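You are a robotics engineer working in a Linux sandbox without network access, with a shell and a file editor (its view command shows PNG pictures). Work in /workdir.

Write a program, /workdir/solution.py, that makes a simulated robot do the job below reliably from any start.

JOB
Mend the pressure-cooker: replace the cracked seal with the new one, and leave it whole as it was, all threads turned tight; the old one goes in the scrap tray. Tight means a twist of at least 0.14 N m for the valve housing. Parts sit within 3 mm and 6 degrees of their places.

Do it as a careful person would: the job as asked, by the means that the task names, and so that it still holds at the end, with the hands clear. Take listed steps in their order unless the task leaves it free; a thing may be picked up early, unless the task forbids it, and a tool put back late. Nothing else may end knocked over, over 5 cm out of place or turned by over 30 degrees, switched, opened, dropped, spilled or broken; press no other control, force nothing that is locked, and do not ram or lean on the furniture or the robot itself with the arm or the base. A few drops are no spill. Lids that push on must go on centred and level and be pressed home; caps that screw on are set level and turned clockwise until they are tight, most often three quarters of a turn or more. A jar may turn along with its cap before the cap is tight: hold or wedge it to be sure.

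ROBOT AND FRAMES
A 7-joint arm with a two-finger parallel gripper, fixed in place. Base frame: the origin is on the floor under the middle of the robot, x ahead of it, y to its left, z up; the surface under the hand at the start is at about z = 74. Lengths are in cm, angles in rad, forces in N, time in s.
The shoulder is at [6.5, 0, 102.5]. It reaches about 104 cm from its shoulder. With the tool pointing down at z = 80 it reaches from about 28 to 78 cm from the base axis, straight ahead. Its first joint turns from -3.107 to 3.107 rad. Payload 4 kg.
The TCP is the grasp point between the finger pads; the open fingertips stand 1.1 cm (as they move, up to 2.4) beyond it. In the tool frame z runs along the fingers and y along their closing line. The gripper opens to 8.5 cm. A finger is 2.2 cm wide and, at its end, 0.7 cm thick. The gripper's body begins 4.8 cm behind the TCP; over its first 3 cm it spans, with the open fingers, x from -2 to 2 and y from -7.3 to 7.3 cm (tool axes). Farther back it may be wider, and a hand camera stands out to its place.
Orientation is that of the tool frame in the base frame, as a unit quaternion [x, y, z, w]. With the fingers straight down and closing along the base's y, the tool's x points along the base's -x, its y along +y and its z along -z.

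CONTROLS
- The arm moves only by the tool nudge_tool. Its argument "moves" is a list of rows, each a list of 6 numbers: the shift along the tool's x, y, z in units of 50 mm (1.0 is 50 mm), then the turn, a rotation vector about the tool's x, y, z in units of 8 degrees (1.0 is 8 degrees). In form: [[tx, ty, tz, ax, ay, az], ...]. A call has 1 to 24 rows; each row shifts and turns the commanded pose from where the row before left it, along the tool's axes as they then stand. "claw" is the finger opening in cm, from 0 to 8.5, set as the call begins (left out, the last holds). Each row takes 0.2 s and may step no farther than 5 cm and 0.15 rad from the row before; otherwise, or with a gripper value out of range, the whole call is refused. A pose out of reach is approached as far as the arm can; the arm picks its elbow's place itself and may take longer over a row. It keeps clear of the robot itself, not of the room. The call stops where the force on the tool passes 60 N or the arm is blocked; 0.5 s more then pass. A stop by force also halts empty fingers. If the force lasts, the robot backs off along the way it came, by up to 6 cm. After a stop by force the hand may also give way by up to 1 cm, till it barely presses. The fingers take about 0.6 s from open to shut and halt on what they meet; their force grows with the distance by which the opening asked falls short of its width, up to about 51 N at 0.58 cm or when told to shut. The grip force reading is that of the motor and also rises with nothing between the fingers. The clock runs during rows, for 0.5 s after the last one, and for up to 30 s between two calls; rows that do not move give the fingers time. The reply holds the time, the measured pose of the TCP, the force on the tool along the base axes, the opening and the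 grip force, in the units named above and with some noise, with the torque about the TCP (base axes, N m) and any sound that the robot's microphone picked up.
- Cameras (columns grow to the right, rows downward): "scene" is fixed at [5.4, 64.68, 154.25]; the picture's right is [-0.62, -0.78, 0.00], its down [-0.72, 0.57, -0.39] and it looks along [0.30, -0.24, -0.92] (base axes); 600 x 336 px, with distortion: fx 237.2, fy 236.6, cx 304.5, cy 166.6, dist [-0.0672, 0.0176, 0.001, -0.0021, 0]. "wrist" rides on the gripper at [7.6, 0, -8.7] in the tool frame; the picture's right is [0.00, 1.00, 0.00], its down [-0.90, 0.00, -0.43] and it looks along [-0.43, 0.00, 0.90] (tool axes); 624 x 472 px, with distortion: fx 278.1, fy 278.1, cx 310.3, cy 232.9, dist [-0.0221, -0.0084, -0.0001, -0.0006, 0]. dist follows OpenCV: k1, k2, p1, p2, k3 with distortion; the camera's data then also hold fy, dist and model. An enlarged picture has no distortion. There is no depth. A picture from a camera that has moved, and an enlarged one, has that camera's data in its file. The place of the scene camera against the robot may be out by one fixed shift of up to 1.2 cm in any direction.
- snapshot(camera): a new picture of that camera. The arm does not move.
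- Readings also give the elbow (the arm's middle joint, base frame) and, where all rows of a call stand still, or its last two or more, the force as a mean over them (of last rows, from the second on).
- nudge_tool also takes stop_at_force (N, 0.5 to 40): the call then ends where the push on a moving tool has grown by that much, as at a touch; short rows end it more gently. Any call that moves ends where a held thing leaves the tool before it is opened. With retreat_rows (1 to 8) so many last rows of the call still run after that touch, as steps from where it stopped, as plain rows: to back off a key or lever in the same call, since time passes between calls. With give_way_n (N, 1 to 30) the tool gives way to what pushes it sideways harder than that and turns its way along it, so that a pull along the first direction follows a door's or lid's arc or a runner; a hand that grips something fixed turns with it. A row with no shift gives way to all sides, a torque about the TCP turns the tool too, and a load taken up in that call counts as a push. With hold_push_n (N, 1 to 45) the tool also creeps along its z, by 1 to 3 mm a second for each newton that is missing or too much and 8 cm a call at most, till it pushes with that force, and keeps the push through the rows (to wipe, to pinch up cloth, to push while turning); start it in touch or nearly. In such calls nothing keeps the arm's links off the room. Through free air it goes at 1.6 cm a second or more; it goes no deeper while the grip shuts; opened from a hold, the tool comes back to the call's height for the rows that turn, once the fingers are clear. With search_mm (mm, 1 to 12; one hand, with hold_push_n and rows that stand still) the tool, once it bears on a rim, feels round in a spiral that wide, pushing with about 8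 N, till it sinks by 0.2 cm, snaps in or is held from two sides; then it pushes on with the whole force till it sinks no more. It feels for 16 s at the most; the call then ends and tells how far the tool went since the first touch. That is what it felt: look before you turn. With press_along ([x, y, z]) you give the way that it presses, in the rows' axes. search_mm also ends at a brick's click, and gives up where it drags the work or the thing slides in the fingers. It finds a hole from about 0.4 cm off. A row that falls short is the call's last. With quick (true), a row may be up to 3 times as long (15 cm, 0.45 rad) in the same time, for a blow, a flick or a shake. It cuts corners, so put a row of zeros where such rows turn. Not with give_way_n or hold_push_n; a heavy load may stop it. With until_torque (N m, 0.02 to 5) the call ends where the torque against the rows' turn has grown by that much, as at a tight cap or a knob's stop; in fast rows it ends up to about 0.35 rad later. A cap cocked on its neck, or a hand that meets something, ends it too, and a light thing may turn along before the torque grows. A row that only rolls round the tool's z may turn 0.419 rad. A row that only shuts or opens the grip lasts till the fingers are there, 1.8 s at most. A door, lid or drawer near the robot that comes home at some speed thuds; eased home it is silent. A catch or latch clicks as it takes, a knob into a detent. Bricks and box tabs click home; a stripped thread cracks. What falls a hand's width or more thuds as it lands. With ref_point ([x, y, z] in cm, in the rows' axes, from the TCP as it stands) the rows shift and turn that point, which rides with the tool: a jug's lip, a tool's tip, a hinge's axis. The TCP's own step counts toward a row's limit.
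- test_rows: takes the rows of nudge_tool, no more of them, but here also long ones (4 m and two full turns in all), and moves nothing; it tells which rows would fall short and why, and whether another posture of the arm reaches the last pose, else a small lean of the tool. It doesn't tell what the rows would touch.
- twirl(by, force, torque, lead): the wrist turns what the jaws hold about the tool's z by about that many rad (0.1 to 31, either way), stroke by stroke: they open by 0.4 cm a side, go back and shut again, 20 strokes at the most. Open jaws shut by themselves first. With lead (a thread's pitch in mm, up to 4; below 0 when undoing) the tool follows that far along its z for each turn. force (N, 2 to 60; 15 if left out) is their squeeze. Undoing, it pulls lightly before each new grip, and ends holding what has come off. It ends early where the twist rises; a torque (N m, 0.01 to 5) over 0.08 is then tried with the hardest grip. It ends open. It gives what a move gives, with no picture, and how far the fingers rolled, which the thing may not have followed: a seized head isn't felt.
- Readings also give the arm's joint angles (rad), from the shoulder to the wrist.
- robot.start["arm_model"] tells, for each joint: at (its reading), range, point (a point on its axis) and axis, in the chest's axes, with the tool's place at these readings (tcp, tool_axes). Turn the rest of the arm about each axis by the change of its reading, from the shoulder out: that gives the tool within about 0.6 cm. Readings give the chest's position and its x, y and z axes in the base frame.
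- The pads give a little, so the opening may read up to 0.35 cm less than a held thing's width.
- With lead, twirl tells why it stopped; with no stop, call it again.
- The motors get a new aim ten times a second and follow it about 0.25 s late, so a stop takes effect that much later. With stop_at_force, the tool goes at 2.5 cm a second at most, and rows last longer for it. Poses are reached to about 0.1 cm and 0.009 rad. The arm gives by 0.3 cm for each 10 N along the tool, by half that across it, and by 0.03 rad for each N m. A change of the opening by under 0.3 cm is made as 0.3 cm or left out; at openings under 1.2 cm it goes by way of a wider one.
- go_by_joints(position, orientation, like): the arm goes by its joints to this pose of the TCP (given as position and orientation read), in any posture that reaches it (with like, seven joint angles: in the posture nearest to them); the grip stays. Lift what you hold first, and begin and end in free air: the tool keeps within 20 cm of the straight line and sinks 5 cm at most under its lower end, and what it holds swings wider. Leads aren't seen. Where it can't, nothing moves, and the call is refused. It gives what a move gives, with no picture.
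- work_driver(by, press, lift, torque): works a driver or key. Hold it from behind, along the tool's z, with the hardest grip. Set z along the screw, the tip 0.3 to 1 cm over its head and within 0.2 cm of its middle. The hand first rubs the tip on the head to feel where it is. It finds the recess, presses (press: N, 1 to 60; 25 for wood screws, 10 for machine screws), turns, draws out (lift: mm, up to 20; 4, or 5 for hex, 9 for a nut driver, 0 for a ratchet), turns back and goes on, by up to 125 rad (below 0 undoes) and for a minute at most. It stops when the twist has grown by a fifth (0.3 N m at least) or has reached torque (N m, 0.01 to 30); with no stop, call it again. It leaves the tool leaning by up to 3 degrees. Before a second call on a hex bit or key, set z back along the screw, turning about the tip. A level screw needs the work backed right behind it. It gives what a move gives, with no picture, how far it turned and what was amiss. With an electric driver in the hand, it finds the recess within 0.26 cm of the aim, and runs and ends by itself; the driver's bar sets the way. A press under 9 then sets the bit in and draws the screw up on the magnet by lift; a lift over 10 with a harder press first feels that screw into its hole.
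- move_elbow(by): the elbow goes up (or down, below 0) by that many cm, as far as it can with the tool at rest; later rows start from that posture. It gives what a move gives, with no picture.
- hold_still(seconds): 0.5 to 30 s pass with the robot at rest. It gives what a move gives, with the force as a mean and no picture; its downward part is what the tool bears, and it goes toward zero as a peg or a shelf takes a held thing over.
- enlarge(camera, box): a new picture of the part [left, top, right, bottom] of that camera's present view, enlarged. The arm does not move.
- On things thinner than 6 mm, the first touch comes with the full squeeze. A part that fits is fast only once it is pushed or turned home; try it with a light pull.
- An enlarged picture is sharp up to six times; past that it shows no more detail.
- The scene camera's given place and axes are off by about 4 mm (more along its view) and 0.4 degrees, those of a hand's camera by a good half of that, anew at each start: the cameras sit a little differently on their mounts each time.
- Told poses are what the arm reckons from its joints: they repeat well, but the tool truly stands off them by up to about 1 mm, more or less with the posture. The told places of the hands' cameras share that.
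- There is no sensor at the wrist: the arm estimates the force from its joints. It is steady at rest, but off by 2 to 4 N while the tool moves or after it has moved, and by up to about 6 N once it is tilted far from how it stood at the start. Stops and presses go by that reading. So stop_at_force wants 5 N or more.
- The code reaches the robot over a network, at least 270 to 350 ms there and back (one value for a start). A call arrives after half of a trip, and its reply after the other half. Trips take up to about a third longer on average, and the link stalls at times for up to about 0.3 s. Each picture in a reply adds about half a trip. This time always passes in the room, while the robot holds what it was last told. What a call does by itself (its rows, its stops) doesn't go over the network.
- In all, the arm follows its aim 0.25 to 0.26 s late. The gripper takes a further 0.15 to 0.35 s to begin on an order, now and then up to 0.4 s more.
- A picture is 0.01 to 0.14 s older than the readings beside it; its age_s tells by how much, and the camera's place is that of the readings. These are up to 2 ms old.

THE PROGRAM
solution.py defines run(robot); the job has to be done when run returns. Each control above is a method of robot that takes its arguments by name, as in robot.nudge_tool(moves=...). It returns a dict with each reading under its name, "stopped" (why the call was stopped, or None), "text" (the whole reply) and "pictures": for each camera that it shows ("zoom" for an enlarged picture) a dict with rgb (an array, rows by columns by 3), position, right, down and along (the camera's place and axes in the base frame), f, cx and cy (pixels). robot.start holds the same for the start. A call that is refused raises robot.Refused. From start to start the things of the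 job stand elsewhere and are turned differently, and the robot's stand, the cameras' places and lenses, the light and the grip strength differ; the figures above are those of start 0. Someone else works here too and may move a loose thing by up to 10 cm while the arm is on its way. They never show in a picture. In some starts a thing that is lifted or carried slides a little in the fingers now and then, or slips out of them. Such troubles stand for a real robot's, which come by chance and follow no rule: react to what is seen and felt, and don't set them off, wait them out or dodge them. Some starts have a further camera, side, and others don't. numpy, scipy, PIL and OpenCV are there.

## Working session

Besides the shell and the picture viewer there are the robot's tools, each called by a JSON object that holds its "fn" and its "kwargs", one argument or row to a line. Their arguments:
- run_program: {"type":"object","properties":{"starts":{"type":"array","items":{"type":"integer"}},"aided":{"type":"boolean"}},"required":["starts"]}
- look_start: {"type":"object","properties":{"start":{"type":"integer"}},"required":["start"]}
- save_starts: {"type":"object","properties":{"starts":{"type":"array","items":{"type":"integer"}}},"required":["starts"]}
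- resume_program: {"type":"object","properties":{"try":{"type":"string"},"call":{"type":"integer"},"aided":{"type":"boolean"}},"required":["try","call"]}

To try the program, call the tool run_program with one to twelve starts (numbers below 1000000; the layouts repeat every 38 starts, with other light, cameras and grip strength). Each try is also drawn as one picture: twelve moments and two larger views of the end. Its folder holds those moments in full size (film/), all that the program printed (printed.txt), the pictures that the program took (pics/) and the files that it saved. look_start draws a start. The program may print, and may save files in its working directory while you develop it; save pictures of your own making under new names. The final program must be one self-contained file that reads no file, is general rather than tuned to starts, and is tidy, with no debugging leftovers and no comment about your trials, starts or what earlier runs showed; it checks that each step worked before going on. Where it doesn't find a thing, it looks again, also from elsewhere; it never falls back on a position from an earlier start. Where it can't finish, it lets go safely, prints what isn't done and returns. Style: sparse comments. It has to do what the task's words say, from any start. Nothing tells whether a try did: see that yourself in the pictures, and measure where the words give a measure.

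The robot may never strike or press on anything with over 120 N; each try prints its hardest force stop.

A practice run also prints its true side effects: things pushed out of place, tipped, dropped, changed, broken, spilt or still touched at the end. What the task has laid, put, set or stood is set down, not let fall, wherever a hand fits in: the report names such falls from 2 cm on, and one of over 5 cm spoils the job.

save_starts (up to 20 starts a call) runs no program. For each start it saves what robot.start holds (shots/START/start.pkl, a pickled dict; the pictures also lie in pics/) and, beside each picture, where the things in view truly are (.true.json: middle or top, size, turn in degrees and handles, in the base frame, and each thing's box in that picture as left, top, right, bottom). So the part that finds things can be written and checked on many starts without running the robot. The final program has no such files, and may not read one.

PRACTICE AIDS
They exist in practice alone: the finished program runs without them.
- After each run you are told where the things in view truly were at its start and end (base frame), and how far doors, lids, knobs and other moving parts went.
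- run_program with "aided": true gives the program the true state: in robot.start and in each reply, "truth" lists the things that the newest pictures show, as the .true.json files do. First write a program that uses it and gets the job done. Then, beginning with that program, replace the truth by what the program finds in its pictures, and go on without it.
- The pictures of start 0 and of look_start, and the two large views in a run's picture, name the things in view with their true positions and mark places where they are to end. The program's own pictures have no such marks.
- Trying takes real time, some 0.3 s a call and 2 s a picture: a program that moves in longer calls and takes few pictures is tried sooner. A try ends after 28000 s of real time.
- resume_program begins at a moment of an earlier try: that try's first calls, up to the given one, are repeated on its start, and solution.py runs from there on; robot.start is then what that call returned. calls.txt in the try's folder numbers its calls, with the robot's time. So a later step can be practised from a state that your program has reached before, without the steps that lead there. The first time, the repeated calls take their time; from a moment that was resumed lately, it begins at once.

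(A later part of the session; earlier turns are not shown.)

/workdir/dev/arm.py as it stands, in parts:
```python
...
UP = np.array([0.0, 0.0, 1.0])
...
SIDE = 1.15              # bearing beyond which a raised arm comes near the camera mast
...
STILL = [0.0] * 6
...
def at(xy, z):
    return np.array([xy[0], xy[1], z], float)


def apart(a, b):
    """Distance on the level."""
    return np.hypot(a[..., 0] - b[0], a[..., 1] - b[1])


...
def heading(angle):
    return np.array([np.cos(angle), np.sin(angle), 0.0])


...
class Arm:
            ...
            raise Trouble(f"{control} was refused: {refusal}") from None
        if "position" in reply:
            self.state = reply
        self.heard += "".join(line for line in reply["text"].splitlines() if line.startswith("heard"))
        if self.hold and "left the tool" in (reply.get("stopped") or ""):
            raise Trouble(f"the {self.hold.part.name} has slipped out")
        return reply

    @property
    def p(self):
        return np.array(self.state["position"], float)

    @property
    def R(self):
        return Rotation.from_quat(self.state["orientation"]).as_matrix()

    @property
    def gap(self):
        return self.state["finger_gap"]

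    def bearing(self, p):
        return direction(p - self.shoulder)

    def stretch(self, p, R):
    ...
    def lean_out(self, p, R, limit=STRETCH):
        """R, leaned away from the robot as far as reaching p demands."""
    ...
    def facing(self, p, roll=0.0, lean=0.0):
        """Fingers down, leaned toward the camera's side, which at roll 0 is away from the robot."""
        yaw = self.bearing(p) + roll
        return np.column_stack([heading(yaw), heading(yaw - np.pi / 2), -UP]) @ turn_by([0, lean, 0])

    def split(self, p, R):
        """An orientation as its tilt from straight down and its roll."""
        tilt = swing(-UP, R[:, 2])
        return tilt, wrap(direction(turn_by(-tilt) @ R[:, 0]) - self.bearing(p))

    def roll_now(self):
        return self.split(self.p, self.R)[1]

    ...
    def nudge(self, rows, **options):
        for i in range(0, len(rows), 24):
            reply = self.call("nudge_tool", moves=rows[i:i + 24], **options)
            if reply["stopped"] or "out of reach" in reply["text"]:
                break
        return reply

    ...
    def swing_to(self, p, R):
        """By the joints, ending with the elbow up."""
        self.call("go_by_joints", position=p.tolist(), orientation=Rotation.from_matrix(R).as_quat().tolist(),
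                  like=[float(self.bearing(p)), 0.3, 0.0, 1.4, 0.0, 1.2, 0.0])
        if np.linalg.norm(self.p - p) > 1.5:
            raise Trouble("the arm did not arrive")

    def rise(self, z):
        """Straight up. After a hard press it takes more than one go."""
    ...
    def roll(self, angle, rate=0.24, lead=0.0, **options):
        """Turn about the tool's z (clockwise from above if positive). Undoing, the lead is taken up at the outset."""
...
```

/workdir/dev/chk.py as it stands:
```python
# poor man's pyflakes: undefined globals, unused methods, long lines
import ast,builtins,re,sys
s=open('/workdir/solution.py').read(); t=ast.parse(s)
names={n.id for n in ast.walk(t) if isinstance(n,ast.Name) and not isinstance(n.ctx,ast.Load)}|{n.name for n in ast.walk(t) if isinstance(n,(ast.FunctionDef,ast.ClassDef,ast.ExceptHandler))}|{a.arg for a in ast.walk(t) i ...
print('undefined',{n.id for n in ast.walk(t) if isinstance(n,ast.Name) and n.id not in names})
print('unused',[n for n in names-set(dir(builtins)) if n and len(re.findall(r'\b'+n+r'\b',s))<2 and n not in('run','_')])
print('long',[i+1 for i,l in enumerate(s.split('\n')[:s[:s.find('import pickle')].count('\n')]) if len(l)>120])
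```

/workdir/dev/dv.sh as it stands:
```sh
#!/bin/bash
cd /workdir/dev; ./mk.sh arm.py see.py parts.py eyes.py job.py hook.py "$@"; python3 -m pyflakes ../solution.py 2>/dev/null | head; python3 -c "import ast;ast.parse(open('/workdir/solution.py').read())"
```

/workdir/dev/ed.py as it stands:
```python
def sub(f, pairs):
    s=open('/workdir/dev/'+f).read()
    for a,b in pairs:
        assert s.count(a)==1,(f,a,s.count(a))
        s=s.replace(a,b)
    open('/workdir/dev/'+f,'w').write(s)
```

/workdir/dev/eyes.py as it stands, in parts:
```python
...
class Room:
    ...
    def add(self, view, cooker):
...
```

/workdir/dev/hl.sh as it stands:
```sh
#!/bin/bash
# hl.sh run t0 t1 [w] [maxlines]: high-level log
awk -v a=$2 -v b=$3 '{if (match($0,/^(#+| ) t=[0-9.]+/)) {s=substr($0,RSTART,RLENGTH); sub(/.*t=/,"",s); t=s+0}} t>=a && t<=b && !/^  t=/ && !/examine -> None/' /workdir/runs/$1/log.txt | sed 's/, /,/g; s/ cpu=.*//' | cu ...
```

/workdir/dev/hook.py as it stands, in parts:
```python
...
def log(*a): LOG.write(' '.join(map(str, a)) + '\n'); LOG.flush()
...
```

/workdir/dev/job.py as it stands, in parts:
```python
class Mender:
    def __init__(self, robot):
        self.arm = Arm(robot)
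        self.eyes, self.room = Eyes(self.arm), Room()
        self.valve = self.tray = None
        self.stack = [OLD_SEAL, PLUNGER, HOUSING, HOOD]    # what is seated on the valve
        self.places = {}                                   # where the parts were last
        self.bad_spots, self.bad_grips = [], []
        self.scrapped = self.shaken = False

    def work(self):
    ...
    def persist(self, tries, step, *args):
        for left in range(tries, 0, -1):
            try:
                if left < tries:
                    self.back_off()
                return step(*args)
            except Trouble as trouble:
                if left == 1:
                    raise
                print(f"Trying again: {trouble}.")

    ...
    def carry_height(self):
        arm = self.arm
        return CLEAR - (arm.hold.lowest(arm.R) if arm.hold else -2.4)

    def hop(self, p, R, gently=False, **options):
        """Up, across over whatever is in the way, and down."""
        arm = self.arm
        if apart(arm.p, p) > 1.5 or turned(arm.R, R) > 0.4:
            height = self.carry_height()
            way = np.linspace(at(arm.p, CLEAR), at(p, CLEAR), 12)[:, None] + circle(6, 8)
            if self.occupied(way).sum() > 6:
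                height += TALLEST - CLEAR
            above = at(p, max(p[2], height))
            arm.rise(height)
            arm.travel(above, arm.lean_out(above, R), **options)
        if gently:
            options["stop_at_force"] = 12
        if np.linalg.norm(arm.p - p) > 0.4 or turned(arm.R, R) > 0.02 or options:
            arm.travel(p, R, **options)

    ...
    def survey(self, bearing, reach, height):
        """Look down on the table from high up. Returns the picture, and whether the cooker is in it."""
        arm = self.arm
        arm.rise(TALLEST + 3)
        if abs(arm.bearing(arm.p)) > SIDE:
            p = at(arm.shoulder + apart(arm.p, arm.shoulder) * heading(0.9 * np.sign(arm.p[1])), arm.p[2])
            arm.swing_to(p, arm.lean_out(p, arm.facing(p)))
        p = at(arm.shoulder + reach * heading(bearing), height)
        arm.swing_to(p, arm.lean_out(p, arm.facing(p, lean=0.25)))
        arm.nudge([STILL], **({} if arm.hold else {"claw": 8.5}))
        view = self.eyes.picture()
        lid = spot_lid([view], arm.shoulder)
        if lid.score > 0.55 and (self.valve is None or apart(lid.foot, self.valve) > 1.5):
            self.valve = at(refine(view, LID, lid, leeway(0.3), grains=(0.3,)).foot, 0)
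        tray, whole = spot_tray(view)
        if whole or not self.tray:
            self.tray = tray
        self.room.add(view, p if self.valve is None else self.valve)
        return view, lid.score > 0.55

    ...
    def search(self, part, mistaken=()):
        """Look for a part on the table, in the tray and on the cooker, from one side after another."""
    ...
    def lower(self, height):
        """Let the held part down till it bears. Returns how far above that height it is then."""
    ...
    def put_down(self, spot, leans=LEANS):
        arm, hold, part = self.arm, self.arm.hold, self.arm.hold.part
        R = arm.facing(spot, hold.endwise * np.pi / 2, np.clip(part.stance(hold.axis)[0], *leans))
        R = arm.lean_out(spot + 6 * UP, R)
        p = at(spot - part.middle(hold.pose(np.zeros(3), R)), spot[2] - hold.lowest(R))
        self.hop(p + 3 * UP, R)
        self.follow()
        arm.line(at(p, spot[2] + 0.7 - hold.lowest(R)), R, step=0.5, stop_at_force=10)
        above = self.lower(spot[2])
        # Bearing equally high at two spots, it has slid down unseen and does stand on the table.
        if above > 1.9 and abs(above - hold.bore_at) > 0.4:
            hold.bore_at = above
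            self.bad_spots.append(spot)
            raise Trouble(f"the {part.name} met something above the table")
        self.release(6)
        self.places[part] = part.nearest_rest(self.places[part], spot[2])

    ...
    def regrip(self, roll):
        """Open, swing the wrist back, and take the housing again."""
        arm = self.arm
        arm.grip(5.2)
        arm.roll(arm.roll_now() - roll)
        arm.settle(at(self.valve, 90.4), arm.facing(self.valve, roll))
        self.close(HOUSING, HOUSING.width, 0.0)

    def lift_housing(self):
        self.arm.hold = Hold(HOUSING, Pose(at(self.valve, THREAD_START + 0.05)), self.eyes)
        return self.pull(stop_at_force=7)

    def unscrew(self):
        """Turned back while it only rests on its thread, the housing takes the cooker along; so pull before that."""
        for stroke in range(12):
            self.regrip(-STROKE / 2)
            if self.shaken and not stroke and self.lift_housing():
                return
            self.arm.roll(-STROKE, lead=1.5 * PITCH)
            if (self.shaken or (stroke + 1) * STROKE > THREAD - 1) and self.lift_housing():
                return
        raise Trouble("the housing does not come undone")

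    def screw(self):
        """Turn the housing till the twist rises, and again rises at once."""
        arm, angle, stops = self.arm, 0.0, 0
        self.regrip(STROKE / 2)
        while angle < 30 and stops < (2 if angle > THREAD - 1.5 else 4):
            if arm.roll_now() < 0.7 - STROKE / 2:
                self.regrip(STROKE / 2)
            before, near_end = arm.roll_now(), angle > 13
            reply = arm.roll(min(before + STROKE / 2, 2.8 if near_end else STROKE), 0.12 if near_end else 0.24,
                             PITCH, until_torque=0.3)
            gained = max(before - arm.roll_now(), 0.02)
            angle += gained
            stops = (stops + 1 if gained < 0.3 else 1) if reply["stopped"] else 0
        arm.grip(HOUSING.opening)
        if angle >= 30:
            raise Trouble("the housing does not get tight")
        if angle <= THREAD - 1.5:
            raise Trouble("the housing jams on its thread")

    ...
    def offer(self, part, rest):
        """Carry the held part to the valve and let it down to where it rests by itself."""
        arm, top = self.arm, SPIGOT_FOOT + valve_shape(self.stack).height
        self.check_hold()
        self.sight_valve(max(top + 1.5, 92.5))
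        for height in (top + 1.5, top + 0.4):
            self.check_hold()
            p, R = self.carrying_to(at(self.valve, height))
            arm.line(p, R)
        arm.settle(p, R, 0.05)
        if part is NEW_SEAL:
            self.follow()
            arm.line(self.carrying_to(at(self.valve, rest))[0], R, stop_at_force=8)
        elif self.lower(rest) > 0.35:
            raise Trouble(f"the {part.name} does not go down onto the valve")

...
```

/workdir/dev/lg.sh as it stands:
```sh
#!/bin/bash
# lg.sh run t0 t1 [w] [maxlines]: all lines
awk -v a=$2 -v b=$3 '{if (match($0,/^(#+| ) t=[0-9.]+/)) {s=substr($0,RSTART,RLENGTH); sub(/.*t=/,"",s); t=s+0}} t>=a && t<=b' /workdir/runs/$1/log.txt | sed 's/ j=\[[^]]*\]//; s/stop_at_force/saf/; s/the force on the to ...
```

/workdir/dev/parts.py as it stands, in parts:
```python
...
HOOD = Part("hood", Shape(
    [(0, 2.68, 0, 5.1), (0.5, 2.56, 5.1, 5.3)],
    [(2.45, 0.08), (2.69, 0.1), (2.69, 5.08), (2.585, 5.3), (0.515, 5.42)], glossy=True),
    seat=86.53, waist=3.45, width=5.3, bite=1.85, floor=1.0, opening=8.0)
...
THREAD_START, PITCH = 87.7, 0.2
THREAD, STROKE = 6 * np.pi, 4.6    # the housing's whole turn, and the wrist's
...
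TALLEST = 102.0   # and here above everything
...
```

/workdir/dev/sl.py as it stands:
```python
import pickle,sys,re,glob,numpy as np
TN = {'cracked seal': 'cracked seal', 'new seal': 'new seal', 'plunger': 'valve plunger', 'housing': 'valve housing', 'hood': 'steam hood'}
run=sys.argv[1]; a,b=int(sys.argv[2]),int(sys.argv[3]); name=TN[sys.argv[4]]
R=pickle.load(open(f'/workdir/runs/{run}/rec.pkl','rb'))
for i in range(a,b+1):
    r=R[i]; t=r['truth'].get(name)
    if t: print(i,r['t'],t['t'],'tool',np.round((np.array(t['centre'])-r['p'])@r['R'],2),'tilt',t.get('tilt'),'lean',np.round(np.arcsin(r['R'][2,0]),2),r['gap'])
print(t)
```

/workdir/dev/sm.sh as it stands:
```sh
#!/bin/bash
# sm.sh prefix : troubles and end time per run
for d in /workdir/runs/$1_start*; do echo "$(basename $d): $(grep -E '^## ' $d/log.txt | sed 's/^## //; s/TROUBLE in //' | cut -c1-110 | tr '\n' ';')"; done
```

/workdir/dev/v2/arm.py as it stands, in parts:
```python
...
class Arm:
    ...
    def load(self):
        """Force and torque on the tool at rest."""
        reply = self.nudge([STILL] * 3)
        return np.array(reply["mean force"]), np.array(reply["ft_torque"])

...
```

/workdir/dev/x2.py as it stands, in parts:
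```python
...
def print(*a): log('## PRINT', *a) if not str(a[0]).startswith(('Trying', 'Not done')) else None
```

View /workdir/dev/m.png

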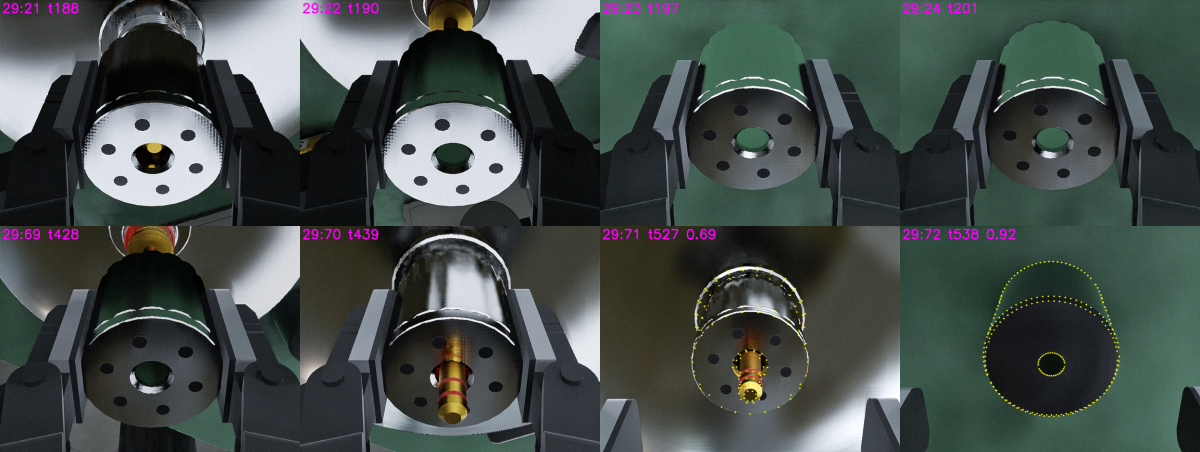

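{"fn": "run_program", "kwargs": {
  "starts": [42,47,49,50,51,52,53,54,55,56,57,58],
  "aided": true
}}

```text
start 42: the program ran to its end; ended at 624 s after 364 calls; force stops 1, the hardest at 62 N; side effects: none; picture: runs/034_start42/film.png
truly, at the start (base frame, cm): pressure cooker middle [24.3, 66.1, 81.7], turned 134.0 degrees; new seal middle [35.9, 39.2, 74.4], turned -43.0 degrees; valve plunger middle [27.8, 62.5, 91.1], turned 134.0 degrees; steam hood middle [27.8, 62.5, 89.2], turned 134.0 degrees; cooker scrap top [54.8, 48.8, 74.4], turned 70.0 degrees
truly, at the end (base frame, cm): pressure cooker middle [24.1, 65.7, 81.7], turned 134.0 degrees; valve plunger middle [27.6, 62.1, 91.1], turned 134.0 degrees; steam hood middle [27.6, 62.1, 89.2], turned 135.0 degrees; cracked seal middle [54.8, 48.8, 74.8], turned 126.0 degrees; cooker scrap top [54.8, 48.8, 74.4], turned 70.0 degrees; scrap tray middle [54.8, 48.8, 75.3], turned 70.0 degrees
Trying again: the arm met something.
Trying again: the new seal has slipped out.

start 47: the program ran to its end; ended at 611 s after 363 calls; force stops 0; side effects: none; picture: runs/034_start47/film.png
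truly, at the start (base frame, cm): pressure cooker middle [18.7, 61.1, 81.7], turned 138.0 degrees; new seal middle [35.2, 38.6, 74.4], turned 169.0 degrees; valve plunger middle [22.4, 57.7, 91.1], turned 138.0 degrees; steam hood middle [22.4, 57.7, 89.2], turned 138.0 degrees; cooker scrap top [54.0, 51.6, 74.4], turned -74.0 degrees
truly, at the end (base frame, cm): pressure cooker middle [17.3, 58.9, 81.7], turned 161.0 degrees; valve plunger middle [22.0, 57.4, 91.1], turned 166.0 degrees; steam hood middle [22.0, 57.3, 89.2], turned 143.0 degrees; cracked seal middle [54.0, 51.6, 74.8], turned 140.0 degrees; cooker scrap top [54.0, 51.6, 74.4], turned -74.0 degrees; scrap tray middle [54.0, 51.6, 75.3], turned -74.0 degrees; leaflet middle [58.7, 84.6, 87.3], turned -49.0 degrees

start 49: the program ran to its end; ended at 606 s after 346 calls; force stops 0; side effects: none; picture: runs/034_start49/film.png
truly, at the start (base frame, cm): pressure cooker middle [34.7, 49.8, 81.7], turned 76.0 degrees; new seal middle [53.2, 37.0, 74.4], turned 32.0 degrees; valve plunger middle [33.5, 44.9, 91.1], turned 76.0 degrees; steam hood middle [33.5, 44.9, 89.2], turned 76.0 degrees; cooker scrap top [68.6, 40.2, 74.4], turned -58.0 degrees
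truly, at the end (base frame, cm): pressure cooker middle [34.6, 49.7, 81.7], turned 76.0 degrees; steam hood middle [33.4, 44.8, 89.2], turned 76.0 degrees; cracked seal middle [68.5, 40.2, 74.8], turned 50.0 degrees; cooker scrap top [68.6, 40.2, 74.4], turned -58.0 degrees; scrap tray middle [68.6, 40.2, 75.3], turned -58.0 degrees; leaflet middle [73.8, 65.5, 87.3], turned -46.0 degrees

start 50: the program ran to its end; ended at 630 s after 366 calls; force stops 0; side effects: none; picture: runs/034_start50/film.png
truly, at the start (base frame, cm): pressure cooker middle [25.8, 65.5, 81.7], turned 119.0 degrees; new seal middle [45.8, 41.3, 74.4], turned 83.0 degrees; steam hood middle [28.3, 61.1, 89.2], turned 119.0 degrees; cooker scrap top [62.1, 50.0, 74.4], turned -28.0 degrees
truly, at the end (base frame, cm): pressure cooker middle [25.8, 65.2, 81.7], turned 120.0 degrees; valve plunger middle [28.3, 60.9, 91.1], turned 121.0 degrees; steam hood middle [28.2, 60.9, 89.2], turned 120.0 degrees; cracked seal middle [62.1, 50.1, 74.8], turned 91.0 degrees; cooker scrap top [62.1, 50.1, 74.4], turned -28.0 degrees; scrap tray middle [62.1, 50.1, 75.3], turned -28.0 degrees; leaflet middle [61.3, 78.2, 87.3], turned -43.0 degrees

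start 51: the program ran to its end; ended at 684 s after 390 calls; force stops 0; side effects: none; picture: runs/034_start51/film.png
truly, at the start (base frame, cm): pressure cooker middle [21.9, 64.1, 81.7], turned 94.0 degrees; new seal middle [37.0, 38.2, 74.4], turned -179.0 degrees; steam hood middle [22.3, 59.1, 89.2], turned 94.0 degrees; cooker scrap top [47.7, 46.1, 74.4], turned -45.0 degrees; scrap tray middle [47.7, 46.1, 75.3], turned -45.0 degrees
truly, at the end (base frame, cm): pressure cooker middle [22.1, 63.8, 81.7], turned 92.0 degrees; valve plunger middle [22.4, 58.9, 91.1], turned 92.0 degrees; steam hood middle [22.3, 58.8, 89.2], turned 95.0 degrees; cracked seal middle [47.8, 46.0, 74.8], turned 89.0 degrees; cooker scrap top [47.7, 46.1, 74.4], turned -45.0 degrees; scrap tray middle [47.7, 46.1, 75.3], turned -45.0 degrees
Trying again: the new seal has slipped out.

start 52: the program ran to its end; ended at 660 s after 373 calls; force stops 0; side effects: none; picture: runs/034_start52/film.png
truly, at the start (base frame, cm): pressure cooker middle [42.3, 63.3, 81.7], turned 49.0 degrees; new seal middle [51.1, 33.4, 74.4], turned -31.0 degrees; valve plunger middle [39.0, 59.6, 91.1], turned 49.0 degrees; steam hood middle [39.0, 59.6, 89.2], turned 49.0 degrees; cooker scrap top [61.5, 44.6, 74.4], turned -19.0 degrees
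truly, at the end (base frame, cm): pressure cooker middle [42.1, 63.2, 81.7], turned 49.0 degrees; valve plunger middle [38.9, 59.4, 91.1], turned 48.0 degrees; steam hood middle [38.8, 59.4, 89.2], turned 56.0 degrees; cracked seal middle [61.3, 44.8, 74.8], turned 27.0 degrees; cooker scrap top [61.5, 44.6, 74.4], turned -19.0 degrees; scrap tray middle [61.5, 44.6, 75.3], turned -19.0 degrees
Trying again: the housing has slipped out.

start 53: the program ran to its end; ended at 594 s after 353 calls; force stops 0; side effects: none; picture: runs/034_start53/film.png
truly, at the start (base frame, cm): pressure cooker middle [42.5, 58.2, 81.7], turned 69.0 degrees; new seal middle [68.1, 35.8, 74.4], turned -128.0 degrees; valve plunger middle [40.7, 53.5, 91.1], turned 69.0 degrees; steam hood middle [40.7, 53.5, 89.2], turned 69.0 degrees; cooker scrap top [75.4, 47.8, 74.4], turned -35.0 degrees
truly, at the end (base frame, cm): pressure cooker middle [43.0, 57.7, 81.7], turned 61.0 degrees; steam hood middle [40.5, 53.3, 89.2], turned 70.0 degrees; cracked seal middle [75.6, 47.9, 74.8], turned 46.0 degrees; cooker scrap top [75.4, 47.8, 74.4], turned -35.0 degrees; scrap tray middle [75.4, 47.8, 75.3], turned -35.0 degrees

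start 54: the program ran to its end; ended at 643 s after 358 calls; force stops 0; side effects: none; picture: runs/034_start54/film.png
truly, at the start (base frame, cm): pressure cooker middle [33.7, 56.7, 81.7], turned 82.0 degrees; new seal middle [52.8, 30.5, 74.4], turned 171.0 degrees; valve plunger middle [33.1, 51.8, 91.1], turned 82.0 degrees; steam hood middle [33.1, 51.8, 89.2], turned 82.0 degrees; cooker scrap top [64.2, 42.1, 74.4], turned -134.0 degrees
truly, at the end (base frame, cm): pressure cooker middle [33.7, 56.4, 81.7], turned 80.0 degrees; valve plunger middle [33.0, 51.5, 91.1], turned 80.0 degrees; steam hood middle [32.9, 51.5, 89.2], turned 83.0 degrees; cracked seal middle [64.5, 42.2, 74.8], turned 56.0 degrees; cooker scrap top [64.3, 42.2, 74.4], turned -134.0 degrees; scrap tray middle [64.3, 42.2, 75.3], turned -134.0 degrees; leaflet middle [70.4, 72.6, 87.3], turned -34.0 degrees

start 55: the program ran to its end; ended at 603 s after 348 calls; force stops 0; side effects: none; picture: runs/034_start55/film.png
truly, at the start (base frame, cm): pressure cooker middle [39.3, 56.8, 81.7], turned 116.0 degrees; new seal middle [58.0, 29.0, 74.4], turned 83.0 degrees; valve plunger middle [41.4, 52.3, 91.1], turned 116.0 degrees; steam hood middle [41.4, 52.3, 89.2], turned 116.0 degrees; cooker scrap top [67.5, 33.5, 74.4], turned -30.0 degrees; scrap tray middle [67.5, 33.5, 75.3], turned -30.0 degrees
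truly, at the end (base frame, cm): pressure cooker middle [39.6, 56.9, 81.7], turned 111.0 degrees; valve plunger middle [41.3, 52.2, 91.1], turned 112.0 degrees; steam hood middle [41.3, 52.2, 89.2], turned 138.0 degrees; cracked seal middle [67.7, 33.6, 74.8], turned 88.0 degrees; cooker scrap top [67.5, 33.5, 74.4], turned -30.0 degrees; scrap tray middle [67.5, 33.5, 75.3], turned -30.0 degrees

start 56: the program ran to its end; ended at 651 s after 389 calls; force stops 0; side effects: none; picture: runs/034_start56/film.png
truly, at the start (base frame, cm): pressure cooker middle [55.7, -42.9, 81.7], turned 56.0 degrees; new seal middle [29.2, -60.0, 74.4], turned 60.0 degrees; valve plunger middle [53.0, -47.0, 91.1], turned 56.0 degrees; steam hood middle [53.0, -47.0, 89.2], turned 56.0 degrees; cooker scrap top [35.9, -71.1, 74.4], turned 110.0 degrees
truly, at the end (base frame, cm): pressure cooker middle [55.6, -42.7, 81.7], turned 56.0 degrees; valve plunger middle [52.8, -46.8, 91.1], turned 55.0 degrees; steam hood middle [52.8, -46.9, 89.2], turned 57.0 degrees; cracked seal middle [36.0, -71.1, 74.8], turned 47.0 degrees; cooker scrap top [35.9, -71.2, 74.4], turned 110.0 degrees; scrap tray middle [35.9, -71.2, 75.3], turned 110.0 degrees; leaflet middle [66.2, -77.6, 87.3], turned -129.0 degrees
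Trying again: the hood does not go down onto the valve.

start 57: the program ran to its end; ended at 606 s after 346 calls; force stops 0; side effects: none; picture: runs/034_start57/film.png
truly, at the start (base frame, cm): pressure cooker middle [43.1, 50.5, 81.7], turned 130.0 degrees; new seal middle [52.6, 25.5, 74.4], turned -107.0 degrees; valve plunger middle [46.3, 46.7, 91.1], turned 130.0 degrees; steam hood middle [46.3, 46.7, 89.2], turned 130.0 degrees; cooker scrap top [73.4, 35.2, 74.4], turned -79.0 degrees
truly, at the end (base frame, cm): pressure cooker middle [43.1, 50.3, 81.7], turned 128.0 degrees; valve plunger middle [46.2, 46.4, 91.1], turned 128.0 degrees; steam hood middle [46.2, 46.4, 89.2], turned 128.0 degrees; cracked seal middle [73.4, 35.3, 74.8], turned 107.0 degrees; cooker scrap top [73.5, 35.3, 74.4], turned -79.0 degrees; scrap tray middle [73.5, 35.3, 75.3], turned -79.0 degrees; leaflet middle [84.9, 56.0, 87.3], turned -47.0 degrees

start 58: the program ran to its end; ended at 724 s after 426 calls; force stops 0; side effects: none; picture: runs/034_start58/film.png
truly, at the start (base frame, cm): pressure cooker middle [35.4, 59.3, 81.7], turned 138.0 degrees; new seal middle [62.1, 38.4, 74.4], turned -120.0 degrees; steam hood middle [39.1, 55.9, 89.2], turned 138.0 degrees; cooker scrap top [69.4, 48.6, 74.4], turned 132.0 degrees
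truly, at the end (base frame, cm): pressure cooker middle [35.4, 59.3, 81.7], turned 138.0 degrees; steam hood middle [39.1, 55.9, 89.2], turned 138.0 degrees; cracked seal middle [69.4, 48.6, 74.8], turned 114.0 degrees; cooker scrap top [69.4, 48.6, 74.4], turned 132.0 degrees; scrap tray middle [69.4, 48.6, 75.3], turned 132.0 degrees; leaflet middle [78.9, 76.3, 87.3], turned -60.0 degrees
Trying again: the new seal is not between the fingers.
```

```bash
cd /workdir/dev; ./sm.sh 034 | grep -v "^[^ ]* END" | cut -c1-200; cat > yaw.py <<'EOF'
import pickle,sys,glob
for d in sorted(glob.glob(f'/workdir/runs/{sys.argv[1]}*')):
    R=pickle.load(open(d+'/rec.pkl','rb')); last=None; out=[]
    for i,r in enumerate(R):
        t=r['truth'].get('pressure cooker')
        if t and last is not None and abs(t['yaw']-last)>1: out.append(f"t{r['t']:.0f}:{t['yaw']-last:+.0f}")
        if t: last=t['yaw']
    print(d.split('start')[1],*out,end='; ')
EOF
python3 yaw.py 034; echo; ./lg.sh 034_start47 140 200 | grep -vE "^#  *(examine|fit)" | sed 's/, /,/g; s/stopped in row/S/; s/until_torque/ut/' | cut -c1-125 | tail -26
```

```text
034_start42: t=202.7 put_down: the arm met something;t=324.0 take: the new seal has slipped out;END 623.4;
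034_start51: t=340.9 sight_valve: the new seal has slipped out;END 683.8;
034_start52: t=199.4 put_down: the housing has slipped out;END 659.7;
034_start56: t=570.2 offer: the hood does not go down onto the valve;END 650.6;
034_start58: t=314.8 take: the new seal is not between the fingers;END 724.0;
42; 47 t205:+29 t542:-5; 49; 50; 51 t612:-2; 52; 53 t527:-8; 54 t575:-3; 55 t535:-5; 56; 57 t537:-2; 58; 
  t=151.5 nudge1  p=[22.29,57.45,90.37] F=[0.3,-0.3,-0.1] Tz=-0.09 gap=5.15 g=0.0  
  t=152.5 nudge1  p=[22.14,57.5,90.43] F=[0.3,0.8,-0.4] Tz=-0.06 gap=5.15 g=0.0  
  t=154.6 nudge1 {'claw': 0.0} p=[22.31,57.56,90.46] F=[3.4,2.9,-1.2] Tz=-0.03 gap=4.0 g=45.1  
  t=159.8 nudge21  p=[22.37,57.53,90.6] F=[1.9,0.9,-4.9] Tz=-0.01 gap=4.0 g=45.4  
  t=161.8 nudge3  p=[22.37,57.53,90.6] F=[1.9,1.4,-5.6] Tz=0.02 gap=4.0 g=45.7  
  t=163.7 nudge11 {'saf': 7} p=[22.33,57.48,90.6] F=[0.4,-1.2,-2.3] Tz=0.01 gap=4.0 g=45.7 S 5: F
#   follow -> True slide=[0.0,0.0] foot=[0.15,0.0,2.85] axis=[-0.0,-0.0,-1.0]
  t=165.2 nudge1 {'saf': 30} p=[22.33,57.48,90.6] F=[1.3,-1.2,-1.9] Tz=-0.03 gap=4.0 g=45.0  
#   pull -> False 
  t=167.0 nudge1 {'claw': 5.2} p=[22.24,57.62,90.62] F=[-0.9,-0.9,-1.8] Tz=0.03 gap=5.15 g=0.0  
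  t=172.1 nudge20  p=[22.29,57.48,90.61] F=[-0.8,1.6,-0.7] Tz=0.01 gap=5.21 g=0.0  
  t=173.1 nudge1  p=[22.16,57.53,90.36] F=[-0.6,1.2,-1.5] Tz=0.08 gap=5.15 g=0.0  
  t=174.1 nudge1  p=[22.18,57.52,90.38] F=[-0.5,1.2,-1.5] Tz=0.07 gap=5.15 g=0.1  
  t=175.1 nudge1  p=[22.29,57.5,90.39] F=[-1.0,0.8,-1.6] Tz=0.06 gap=5.21 g=0.1  
  t=177.0 nudge1 {'claw': 0.0} p=[22.26,57.5,90.47] F=[-1.1,2.0,-0.5] Tz=0.04 gap=3.91 g=45.3  
  t=182.2 nudge21  p=[22.28,57.51,90.61] F=[-0.9,-0.5,-2.1] Tz=0.09 gap=3.88 g=43.8  
  t=184.1 nudge3  p=[22.26,57.52,90.63] F=[-0.9,-0.5,-2.1] Tz=0.09 gap=3.88 g=44.5  
  t=187.0 nudge10 {'saf': 7} p=[22.31,57.53,92.17] F=[-0.3,0.4,-2.6] Tz=-0.06 gap=3.91 g=45.7  
  t=188.4 nudge3  p=[22.31,57.53,92.17] F=[-0.5,0.3,-2.5] Tz=-0.05 gap=3.91 g=44.6  
#   follow -> True slide=[0.0,1.68] foot=[0.05,0.0,2.86] axis=[-0.0,-0.0,-1.0]
  t=190.0 nudge1 {'saf': 30} p=[22.31,57.53,92.17] F=[0.9,0.3,-4.8] Tz=-0.07 gap=3.91 g=45.1  
#   pull -> False 
  t=191.6 nudge1 {'claw': 5.2} p=[22.2,57.57,92.28] F=[-0.8,0.1,-1.2] Tz=-0.04 gap=5.24 g=0.2  
  t=196.8 nudge20  p=[22.2,57.53,92.31] F=[-0.9,1.2,-1.7] Tz=0.01 gap=5.24 g=0.0  
  t=198.2 nudge2  p=[22.25,57.47,90.41] F=[0.7,1.0,-1.7] Tz=0.02 gap=5.24 g=0.0  
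  t=199.6 nudge1 {'claw': 0.0} p=[22.33,57.44,90.38] F=[0.2,0.8,-1.2] Tz=-0.03 gap=3.91 g=45.6  
```

```bash
cd /workdir/dev; T=$(grep -m1 "met something" ../runs/034_start42/log.txt | sed 's/.*t=\([0-9]*\).*/\1/'); ./lg.sh 034_start42 $((T-22)) $((T+12)) | sed 's/, /,/g; s/stopped in row/S/' | cut -c1-135 | head -34
```

```text
  t=182.4 nudge21  p=[27.85,62.18,90.67] F=[-1.2,1.5,-2.3] Tz=0.09 gap=3.91 g=48.7  
  t=184.3 nudge3  p=[27.84,62.19,90.68] F=[-1.2,1.6,-2.2] Tz=0.1 gap=3.91 g=49.3  
  t=187.1 nudge10 {'saf': 7} p=[27.84,62.23,92.24] F=[1.8,-1.2,-1.0] Tz=-0.02 gap=3.91 g=48.9  
  t=188.5 nudge3  p=[27.86,62.2,92.17] F=[1.9,-1.2,-1.0] Tz=-0.03 gap=3.91 g=49.4  
#   follow -> True slide=[0.0,0.0] foot=[-0.01,-0.0,2.92] axis=[0.0,0.0,-1.0]
#   pull -> True 
  t=190.3 nudge3  p=[27.79,62.19,97.91] F=[-0.3,0.1,-0.8] Tz=0.11 gap=3.91 g=47.8  
#   follow -> True slide=[0.0,-0.03] foot=[-0.01,-0.0,2.92] axis=[0.0,0.0,-1.0]
#   free_spot -> [45.85,34.18,74.0] 
# t=190.3 put_down [45.85,34.18,74.0]
  t=196.4 nudge24  p=[41.19,41.55,97.98] F=[2.7,-2.3,-0.5] Tz=-0.03 gap=3.91 g=48.4  
  t=199.2 nudge10  p=[45.97,34.2,97.96] F=[-0.1,1.3,-1.1] Tz=0.08 gap=3.91 g=48.7  
  t=202.7 nudge7  p=[45.67,34.39,80.31] F=[0.8,-0.3,0.8] Tz=0.05 gap=0.0 g=35.4 S 7: the force on the tool passed its limit at 62 N (th
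## t=202.7 TROUBLE in put_down: the arm met something
# t=202.7 back_off
  t=204.5 nudge5  p=[45.7,34.36,80.31] F=[1.0,-0.6,0.6] Tz=0.06 gap=0.0 g=36.0  ['stops so far: 1,the hardest at 62 N']
  t=207.1 nudge9  p=[45.67,34.32,97.43] F=[0.6,-0.4,-0.5] Tz=-0.03 gap=0.0 g=35.4  ['stops so far: 1,the hardest at 62 N']
# t=207.1 clear_away housing
# t=207.1 find housing
#   grasp ->  [45.67,34.39,77.1] roll=0.00 lean=0.00 w=3.9 ready=1
  t=213.6 nudge5 {'claw': 6.0,'saf': 12} p=[45.68,34.35,83.04] F=[0.4,-2.2,0.3] Tz=0.11 gap=6.0 g=0.1  ['stops so far: 1,the hardest at
```

```bash
cd /workdir/dev; cat > e5.py <<'EOF'
from ed import sub
sub('job.py', [
('''        """Turned back while it only rests on its thread, the housing takes the cooker along; so pull before that."""
        for stroke in range(12):
            self.regrip(-STROKE / 2)
            if self.shaken and not stroke and self.lift_housing():
                return
            self.arm.roll(-STROKE, lead=1.5 * PITCH)
            if (self.shaken or (stroke + 1) * STROKE > THREAD - 1) and self.lift_housing():
                return
''', '''        arm = self.arm
        for _ in range(12):
            loose = self.undone > THREAD
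            self.regrip(0.9 * loose - STROKE / 2)
            if loose:
                if self.lift_housing():
                    return
                # Turned back from the very end of its thread, it would take the cooker along.
                arm.roll(0.9, 0.12, until_torque=0.3)
            arm.roll(arm.roll_now() - STROKE / 2, lead=1.5 * PITCH)
            self.undone += STROKE
            if self.undone > THREAD - 1 and self.lift_housing():
                return
'''),
('''        self.scrapped = self.shaken = False
''', '''        self.undone = 0.0                                  # how far the housing has been turned back
        self.scrapped = self.shaken = False
'''),
('self.hop(p + 3 * UP, R)', 'self.hop(p + 3 * UP, R, gently=True)'),
])
EOF
python3 e5.py; ./dv.sh; python3 chk.py; ./hl.sh 034_start56 548 572 130 16; ./lg.sh 034_start56 560 571 | grep "t=" | cut -c1-130; N=$(./hl.sh 034_start56 545 572 | grep -o "pic[0-9]*" | head -1 | tr -d pic); python3 sl.py 034_start56 $N $((N+8)) hood | cut -c1-80
```

```text
undefined set()
unused []
long []
   fit pic81 n=1 span=1.2 Pose([52.88,-46.81,87.0] tilt 0 s=0.66) d=[0.04,-0.02,0.0]
#   sight_valve -> None valve=[52.88,-46.81,0.0]
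#   follow -> True slide=[0.0,0.0] foot=[-0.04,-0.0,3.68] axis=[0.0,0.0,-1.0]
#   follow -> True slide=[0.0,0.0] foot=[-0.04,-0.0,3.68] axis=[0.0,0.0,-1.0]
# t=562.6 lower 86.53
#   follow -> True slide=[0.0,0.0] foot=[-0.04,-0.0,3.68] axis=[0.0,0.0,-1.0]
#   follow -> True slide=[0.0,0.0] foot=[-0.04,-0.0,3.68] axis=[0.0,0.0,-1.0]
#   lower -> 0.38 
## t=570.2 TROUBLE in offer: the hood does not go down onto the valve
# t=570.2 back_off
  t=560.6 nudge1  p=[52.87,-46.9,97.19] F=[-0.4,-1.1,-0.8] Tz=-0.16 gap=5.24 g=38.3  
  t=561.6 nudge1  p=[52.95,-46.74,97.17] F=[-0.7,-1.4,-2.6] Tz=-0.15 gap=5.24 g=39.1  
  t=562.6 nudge1  p=[52.87,-46.86,97.16] F=[-0.9,0.3,-2.1] Tz=0.05 gap=5.24 g=39.0  
# t=562.6 lower 86.53
  t=568.3 nudge24 {'saf': 6} p=[52.81,-46.87,90.57] F=[-1.6,1.3,-2.7] Tz=0.09 gap=5.24 g=38.8 stopped in row 24: F
#   follow -> True slide=[0.0,0.0] foot=[-0.04,-0.0,3.68] axis=[0.0,0.0,-1.0]
  t=570.2 nudge4 {'saf': 6} p=[52.86,-46.87,90.61] F=[-0.3,0.7,-0.7] Tz=-0.1 gap=5.24 g=38.0 stopped in row 3: F
#   follow -> True slide=[0.0,0.0] foot=[-0.04,-0.0,3.68] axis=[0.0,0.0,-1.0]
## t=570.2 TROUBLE in offer: the hood does not go down onto the valve
# t=570.2 back_off
81 554.2 554.2 tool [-0.1   0.08  0.98] tilt 0 lean 0.01 5.24
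82 554.2 554.2 tool [-0.1   0.08  0.99] tilt 0 lean 0.01 5.24
83 556.4 556.4 tool [-0.08  0.13  1.05] tilt 0 lean -0.0 5.24
84 568.3 568.3 tool [-0.11  0.09  1.05] tilt 1 lean 0.01 5.24
85 570.2 570.2 tool [-0.11  0.11  1.04] tilt 0 lean 0.01 5.24
86 578.8 578.8 tool [-0.03  0.11  0.97] tilt 0 lean 0.01 5.24
87 582.9 582.9 tool [-0.1   0.12  0.95] tilt 0 lean 0.0 5.24
88 589.0 589.0 tool [-0.1   0.13  7.06] tilt 0 lean 0.0 8.04
89 593.1 593.1 tool [-0.17  0.12  1.03] tilt 0 lean -0.0 8.04
{'name': 'steam hood', 'centre': [31.8, -46.8, 76.6], 'size': [5.4, 5.2, 5.3], '
```

```bash
cd /workdir/dev; for h in 89.00 87.70 86.53 74.00 74.40; do echo -n "$h: "; for d in ../runs/0{28,30,31,34}_start*; do grep -A12 "lower $h" $d/log.txt | grep "lower ->" | awk '{print $4}'; done | sort -n | awk '{a[NR]=$1} END {print NR, a[1],a[2],a[int(NR*.1)],a[int(NR*.5)],a[int(NR*.9)],a[NR-3],a[NR-2],a[NR-1],a[NR]}'; done; grep -h -A8 "press 3.00" ../runs/03[014]_start*/log.txt | grep -o "press -> [0-9.]*" | awk '{print $3}' | sort -n | tr '\n' ' '; echo;  grep -h -A10 "press 1.50" ../runs/03[014]_start*/log.txt | grep -o "press -> [0-9.]*" | awk '{print $3}' | sort -n | tr '\n' ' '
```

```text
89.00: 47 -0.05 -0.05 -0.03 -0.01 0.19 0.25 0.26 0.28 0.62
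87.70: 47 -0.03 -0.03 -0.01 0.03 0.23 0.26 0.27 0.28 0.29
86.53: 46 0.01 0.02 0.03 0.08 0.11 0.20 0.27 0.38 0.50
74.00: 164 -0.35 -0.30 -0.08 0.00 0.12 2.73 2.73 3.38 3.47
74.40: 47 -0.08 -0.06 -0.02 0.03 0.06 0.07 0.07 0.09 0.11
91.75 91.78 91.79 91.81 91.81 91.81 91.83 91.83 91.83 91.83 91.84 91.85 91.85 91.85 91.85 91.86 91.86 91.88 91.88 91.89 91.90 
88.89 88.93 88.94 88.95 88.95 88.95 88.97 88.97 88.97 88.98 88.98 88.98 88.98 88.99 88.99 88.99 88.99 89.00 89.00 89.00 89.00 89.00 89.00 89.01 89.01 89.01 89.01 89.01 89.01 89.02 89.03 89.04 89.05 89.08 89.09 
```

```bash
cd /workdir/dev; python3 - <<'EOF'
import re,glob
for d in sorted(glob.glob('/workdir/runs/02[789]_start*')+glob.glob('/workdir/runs/03[014]_start*')):
    sp=[];cur=None;short=0;j3=0
    for l in open(d+'/log.txt'):
        m=re.search(r't=(\S+) .*j=\[(.*?)\]',l)
        if not m: continue
        j=[float(x) for x in m[2].split(',')]; t=float(m[1]); j3=max(j3,abs(j[2]))
        short+='out of reach' in l or 'fell short' in l
        if abs(j[4])>1.6:
            if cur is None: cur=[t,t]; sp.append(cur)
            cur[1]=t
        else: cur=None
    sp=[f'{a:.0f}-{b:.0f}' for a,b in sp if b-a>3]
    if sp or short or j3>1.5: print(d[14:],sp,'short',short,'j3',j3)
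EOF
```

```text
027_start12 ['109-117', '1946-1951'] short 1 j3 1.9
027_start13 ['658-663'] short 1 j3 0.76
027_start14 ['108-116'] short 0 j3 1.43
027_start16 ['108-117'] short 0 j3 1.6
027_start17 ['108-114', '369-512', '533-616'] short 7 j3 2.96
028_start16 ['551-606'] short 0 j3 0.86
028_start5 ['443-458'] short 0 j3 1.04
029_start0 ['744-752', '1074-1111', '1131-1147', '1168-1218'] short 0 j3 1.25
029_start1 ['2125-2144', '2181-2188', '2209-2215', '2235-2246', '2266-2273', '2293-2302', '2320-2328', '2348-2354', '2375-2381', '2401-2407', '2427-2436', '2456-2462', '2482-2488', '2509-2515', '2537-2548', '2568-2574', '2593-2601', '2619-2628', '2646-2653', '2673-2679', '2699-2706'] short 0 j3 1.2
029_start11 ['442-451', '527-537'] short 2 j3 0.68
029_start2 ['1238-1247'] short 0 j3 1.43
029_start3 ['546-559'] short 0 j3 1.91
029_start4 ['1150-1156', '1166-1176', '1186-1200'] short 1 j3 1.12
029_start6 [] short 0 j3 1.57
029_start9 [] short 0 j3 1.58
030_start30 ['493-507'] short 0 j3 1.46
```

```bash
cd /workdir/dev; cat > e6.py <<'EOF'
from ed import sub
sub('arm.py', [
('''    def bearing(self, p):
''', '''    @property
    def twisted(self):
        """Whether the elbow or the wrist has gone over, which cuts down the hand's roll."""
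        joints = self.state["joint angles"]
        return abs(joints[2]) > 1.4 or abs(joints[4]) > 1.6

    def bearing(self, p):
''')])
sub('job.py', [
('''    def hop(self, p, R, gently=False, **options):
''', '''    def overhead(self, bearing, reach=52, height=114):
        """High above the table, in the arm's usual posture."""
        arm = self.arm
        arm.rise(TALLEST + 3 + (arm.hold is not None) * 3)
        if abs(arm.bearing(arm.p)) > SIDE:
            p = at(arm.shoulder + apart(arm.p, arm.shoulder) * heading(0.9 * np.sign(arm.p[1])), arm.p[2])
            arm.swing_to(p, arm.lean_out(p, arm.facing(p)))
        p = at(arm.shoulder + reach * heading(np.clip(bearing, -SIDE, SIDE)), height)
        arm.swing_to(p, arm.lean_out(p, arm.facing(p, lean=0.25)))

    def hop(self, p, R, gently=False, **options):
'''),
('''            height = self.carry_height()
            way =''', '''            if arm.twisted:
                self.overhead(0.9 * arm.bearing(p))
            height = self.carry_height()
            way ='''),
('''        arm.rise(TALLEST + 3)
        if abs(arm.bearing(arm.p)) > SIDE:
            p = at(arm.shoulder + apart(arm.p, arm.shoulder) * heading(0.9 * np.sign(arm.p[1])), arm.p[2])
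            arm.swing_to(p, arm.lean_out(p, arm.facing(p)))
        p = at(arm.shoulder + reach * heading(bearing), height)
        arm.swing_to(p, arm.lean_out(p, arm.facing(p, lean=0.25)))
        arm.nudge([STILL], **''', '''        self.overhead(bearing, reach, height)
        arm.nudge([STILL], **'''),
('self.room.add(view, p if self.valve is None else self.valve)', 'self.room.add(view, arm.p if self.valve is None else self.valve)'),
('elif self.lower(rest) > 0.35:', 'elif self.lower(rest) > (0.6 if part is HOOD else 0.35):'),
('''        except Trouble as trouble:
            print(f"Stopped: {trouble}.")''', '''        except Exception as trouble:
            print(f"Stopped: {trouble}.")'''),
])
sub('job.py', [('arm.rise(TALLEST + 3 + (arm.hold is not None) * 3)', 'arm.rise(TALLEST + 3)')])
EOF
python3 e6.py; ./dv.sh; python3 chk.py; cat x2.py
```

```text
undefined set()
unused []
long []


def drops(self, part, n):
    arm = self.arm
    for i in range(n):
        try:
            self.take(part, self.persist(8, self.clear_away, part))
            p = at(arm.p + RNG.uniform(0, 0.6) * (self.valve - arm.p) * (RNG.random() < 0.4), RNG.uniform(88, 98))
            arm.rise(p[2]); arm.travel(p, arm.lean_out(p, arm.facing(p, RNG.uniform(-1.5, 1.5), RNG.uniform(0.05, 0.45))))
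            arm.hold = None
            arm.grip(arm.gap + 1.5)
            self.places[part] = Pose(self.ground(arm.p))
            t0 = NOW[0]; log(f'## DROP {part.name} t={t0} at {f2(p)}')
            self.back_off()
            self.persist(8, self.clear_away, part)
            log(f'## STOOD {NOW[0] - t0:.0f}s tilt={TR[TN[part.name]].get("tilt")}')
        except Trouble as e:
            log(f'## FAILED {part.name} {e}'); self.persist(3, self.let_go); return


def work(self):
    global RNG
    RNG = np.random.default_rng(int(abs(self.arm.state['pictures']['wrist']['f']) * 1000))
    self.persist(3, self.find_cooker)
    self.persist(4, self.calibrate)
    self.places[NEW_SEAL] = self.persist(2, self.search, NEW_SEAL)
    for n in (0, 0, 0):
        part = self.stack.pop()
        self.places[part] = Pose(at(self.valve, part.seat))
        self.persist(8, self.clear_away, part)
    for part in (PLUNGER, HOUSING, HOOD, NEW_SEAL): drops(self, part, 1 + (part is not NEW_SEAL))
Mender.work = work
_print = print
def print(*a): log('## PRINT', *a) if not str(a[0]).startswith(('Trying', 'Not done')) else None
```

```bash
cd /workdir/dev; sed -i 's/for part in (PLUNGER, HOUSING, HOOD, NEW_SEAL): drops(self, part, 1 + (part is not NEW_SEAL))/for part in (HOUSING, HOOD, PLUNGER, NEW_SEAL): drops(self, part, 1 + (part is HOUSING))/; s/self.persist(8, self.clear_away, part)$/self.persist(4, self.clear_away, part)/' x2.py; ./dv.sh x2.py; python3 chk.py; cat sd.sh
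```

```text
undefined set()
unused ['_print']
long []
#!/bin/bash
# compact drop-test summary
for d in /workdir/runs/$1_start*; do echo "${d##*start}: $(grep -E '^## ' $d/log.txt | sed -E 's/^## //; s/TROUBLE in //; s/ at \[.*//; s/is not between the fingers/NB/; s/does not show clearly/NC/; s/is not to be seen/NS/; s/something is in the way of/WAY/; s/the arm met something/MET/; s/has slipped out/SLIP/; s/the fingers missed/MISS/; s/\.[0-9]( |$)/ /; s/the (hood|housing|plunger|new seal) ?//; s/t=//; s/STOOD/OK/; s/ tilt=0//; s/DROP/|D/; s/til[0-9]*//' | cut -c1-40 | awk '{k=$0; sub(/^[0-9]+ /,"",k); if(k==p){n++}else{if(n)printf "x%d",n+1; printf ";%s",$0; n=0}; p=k}' | cut -c1-${2:-600})"; done
```

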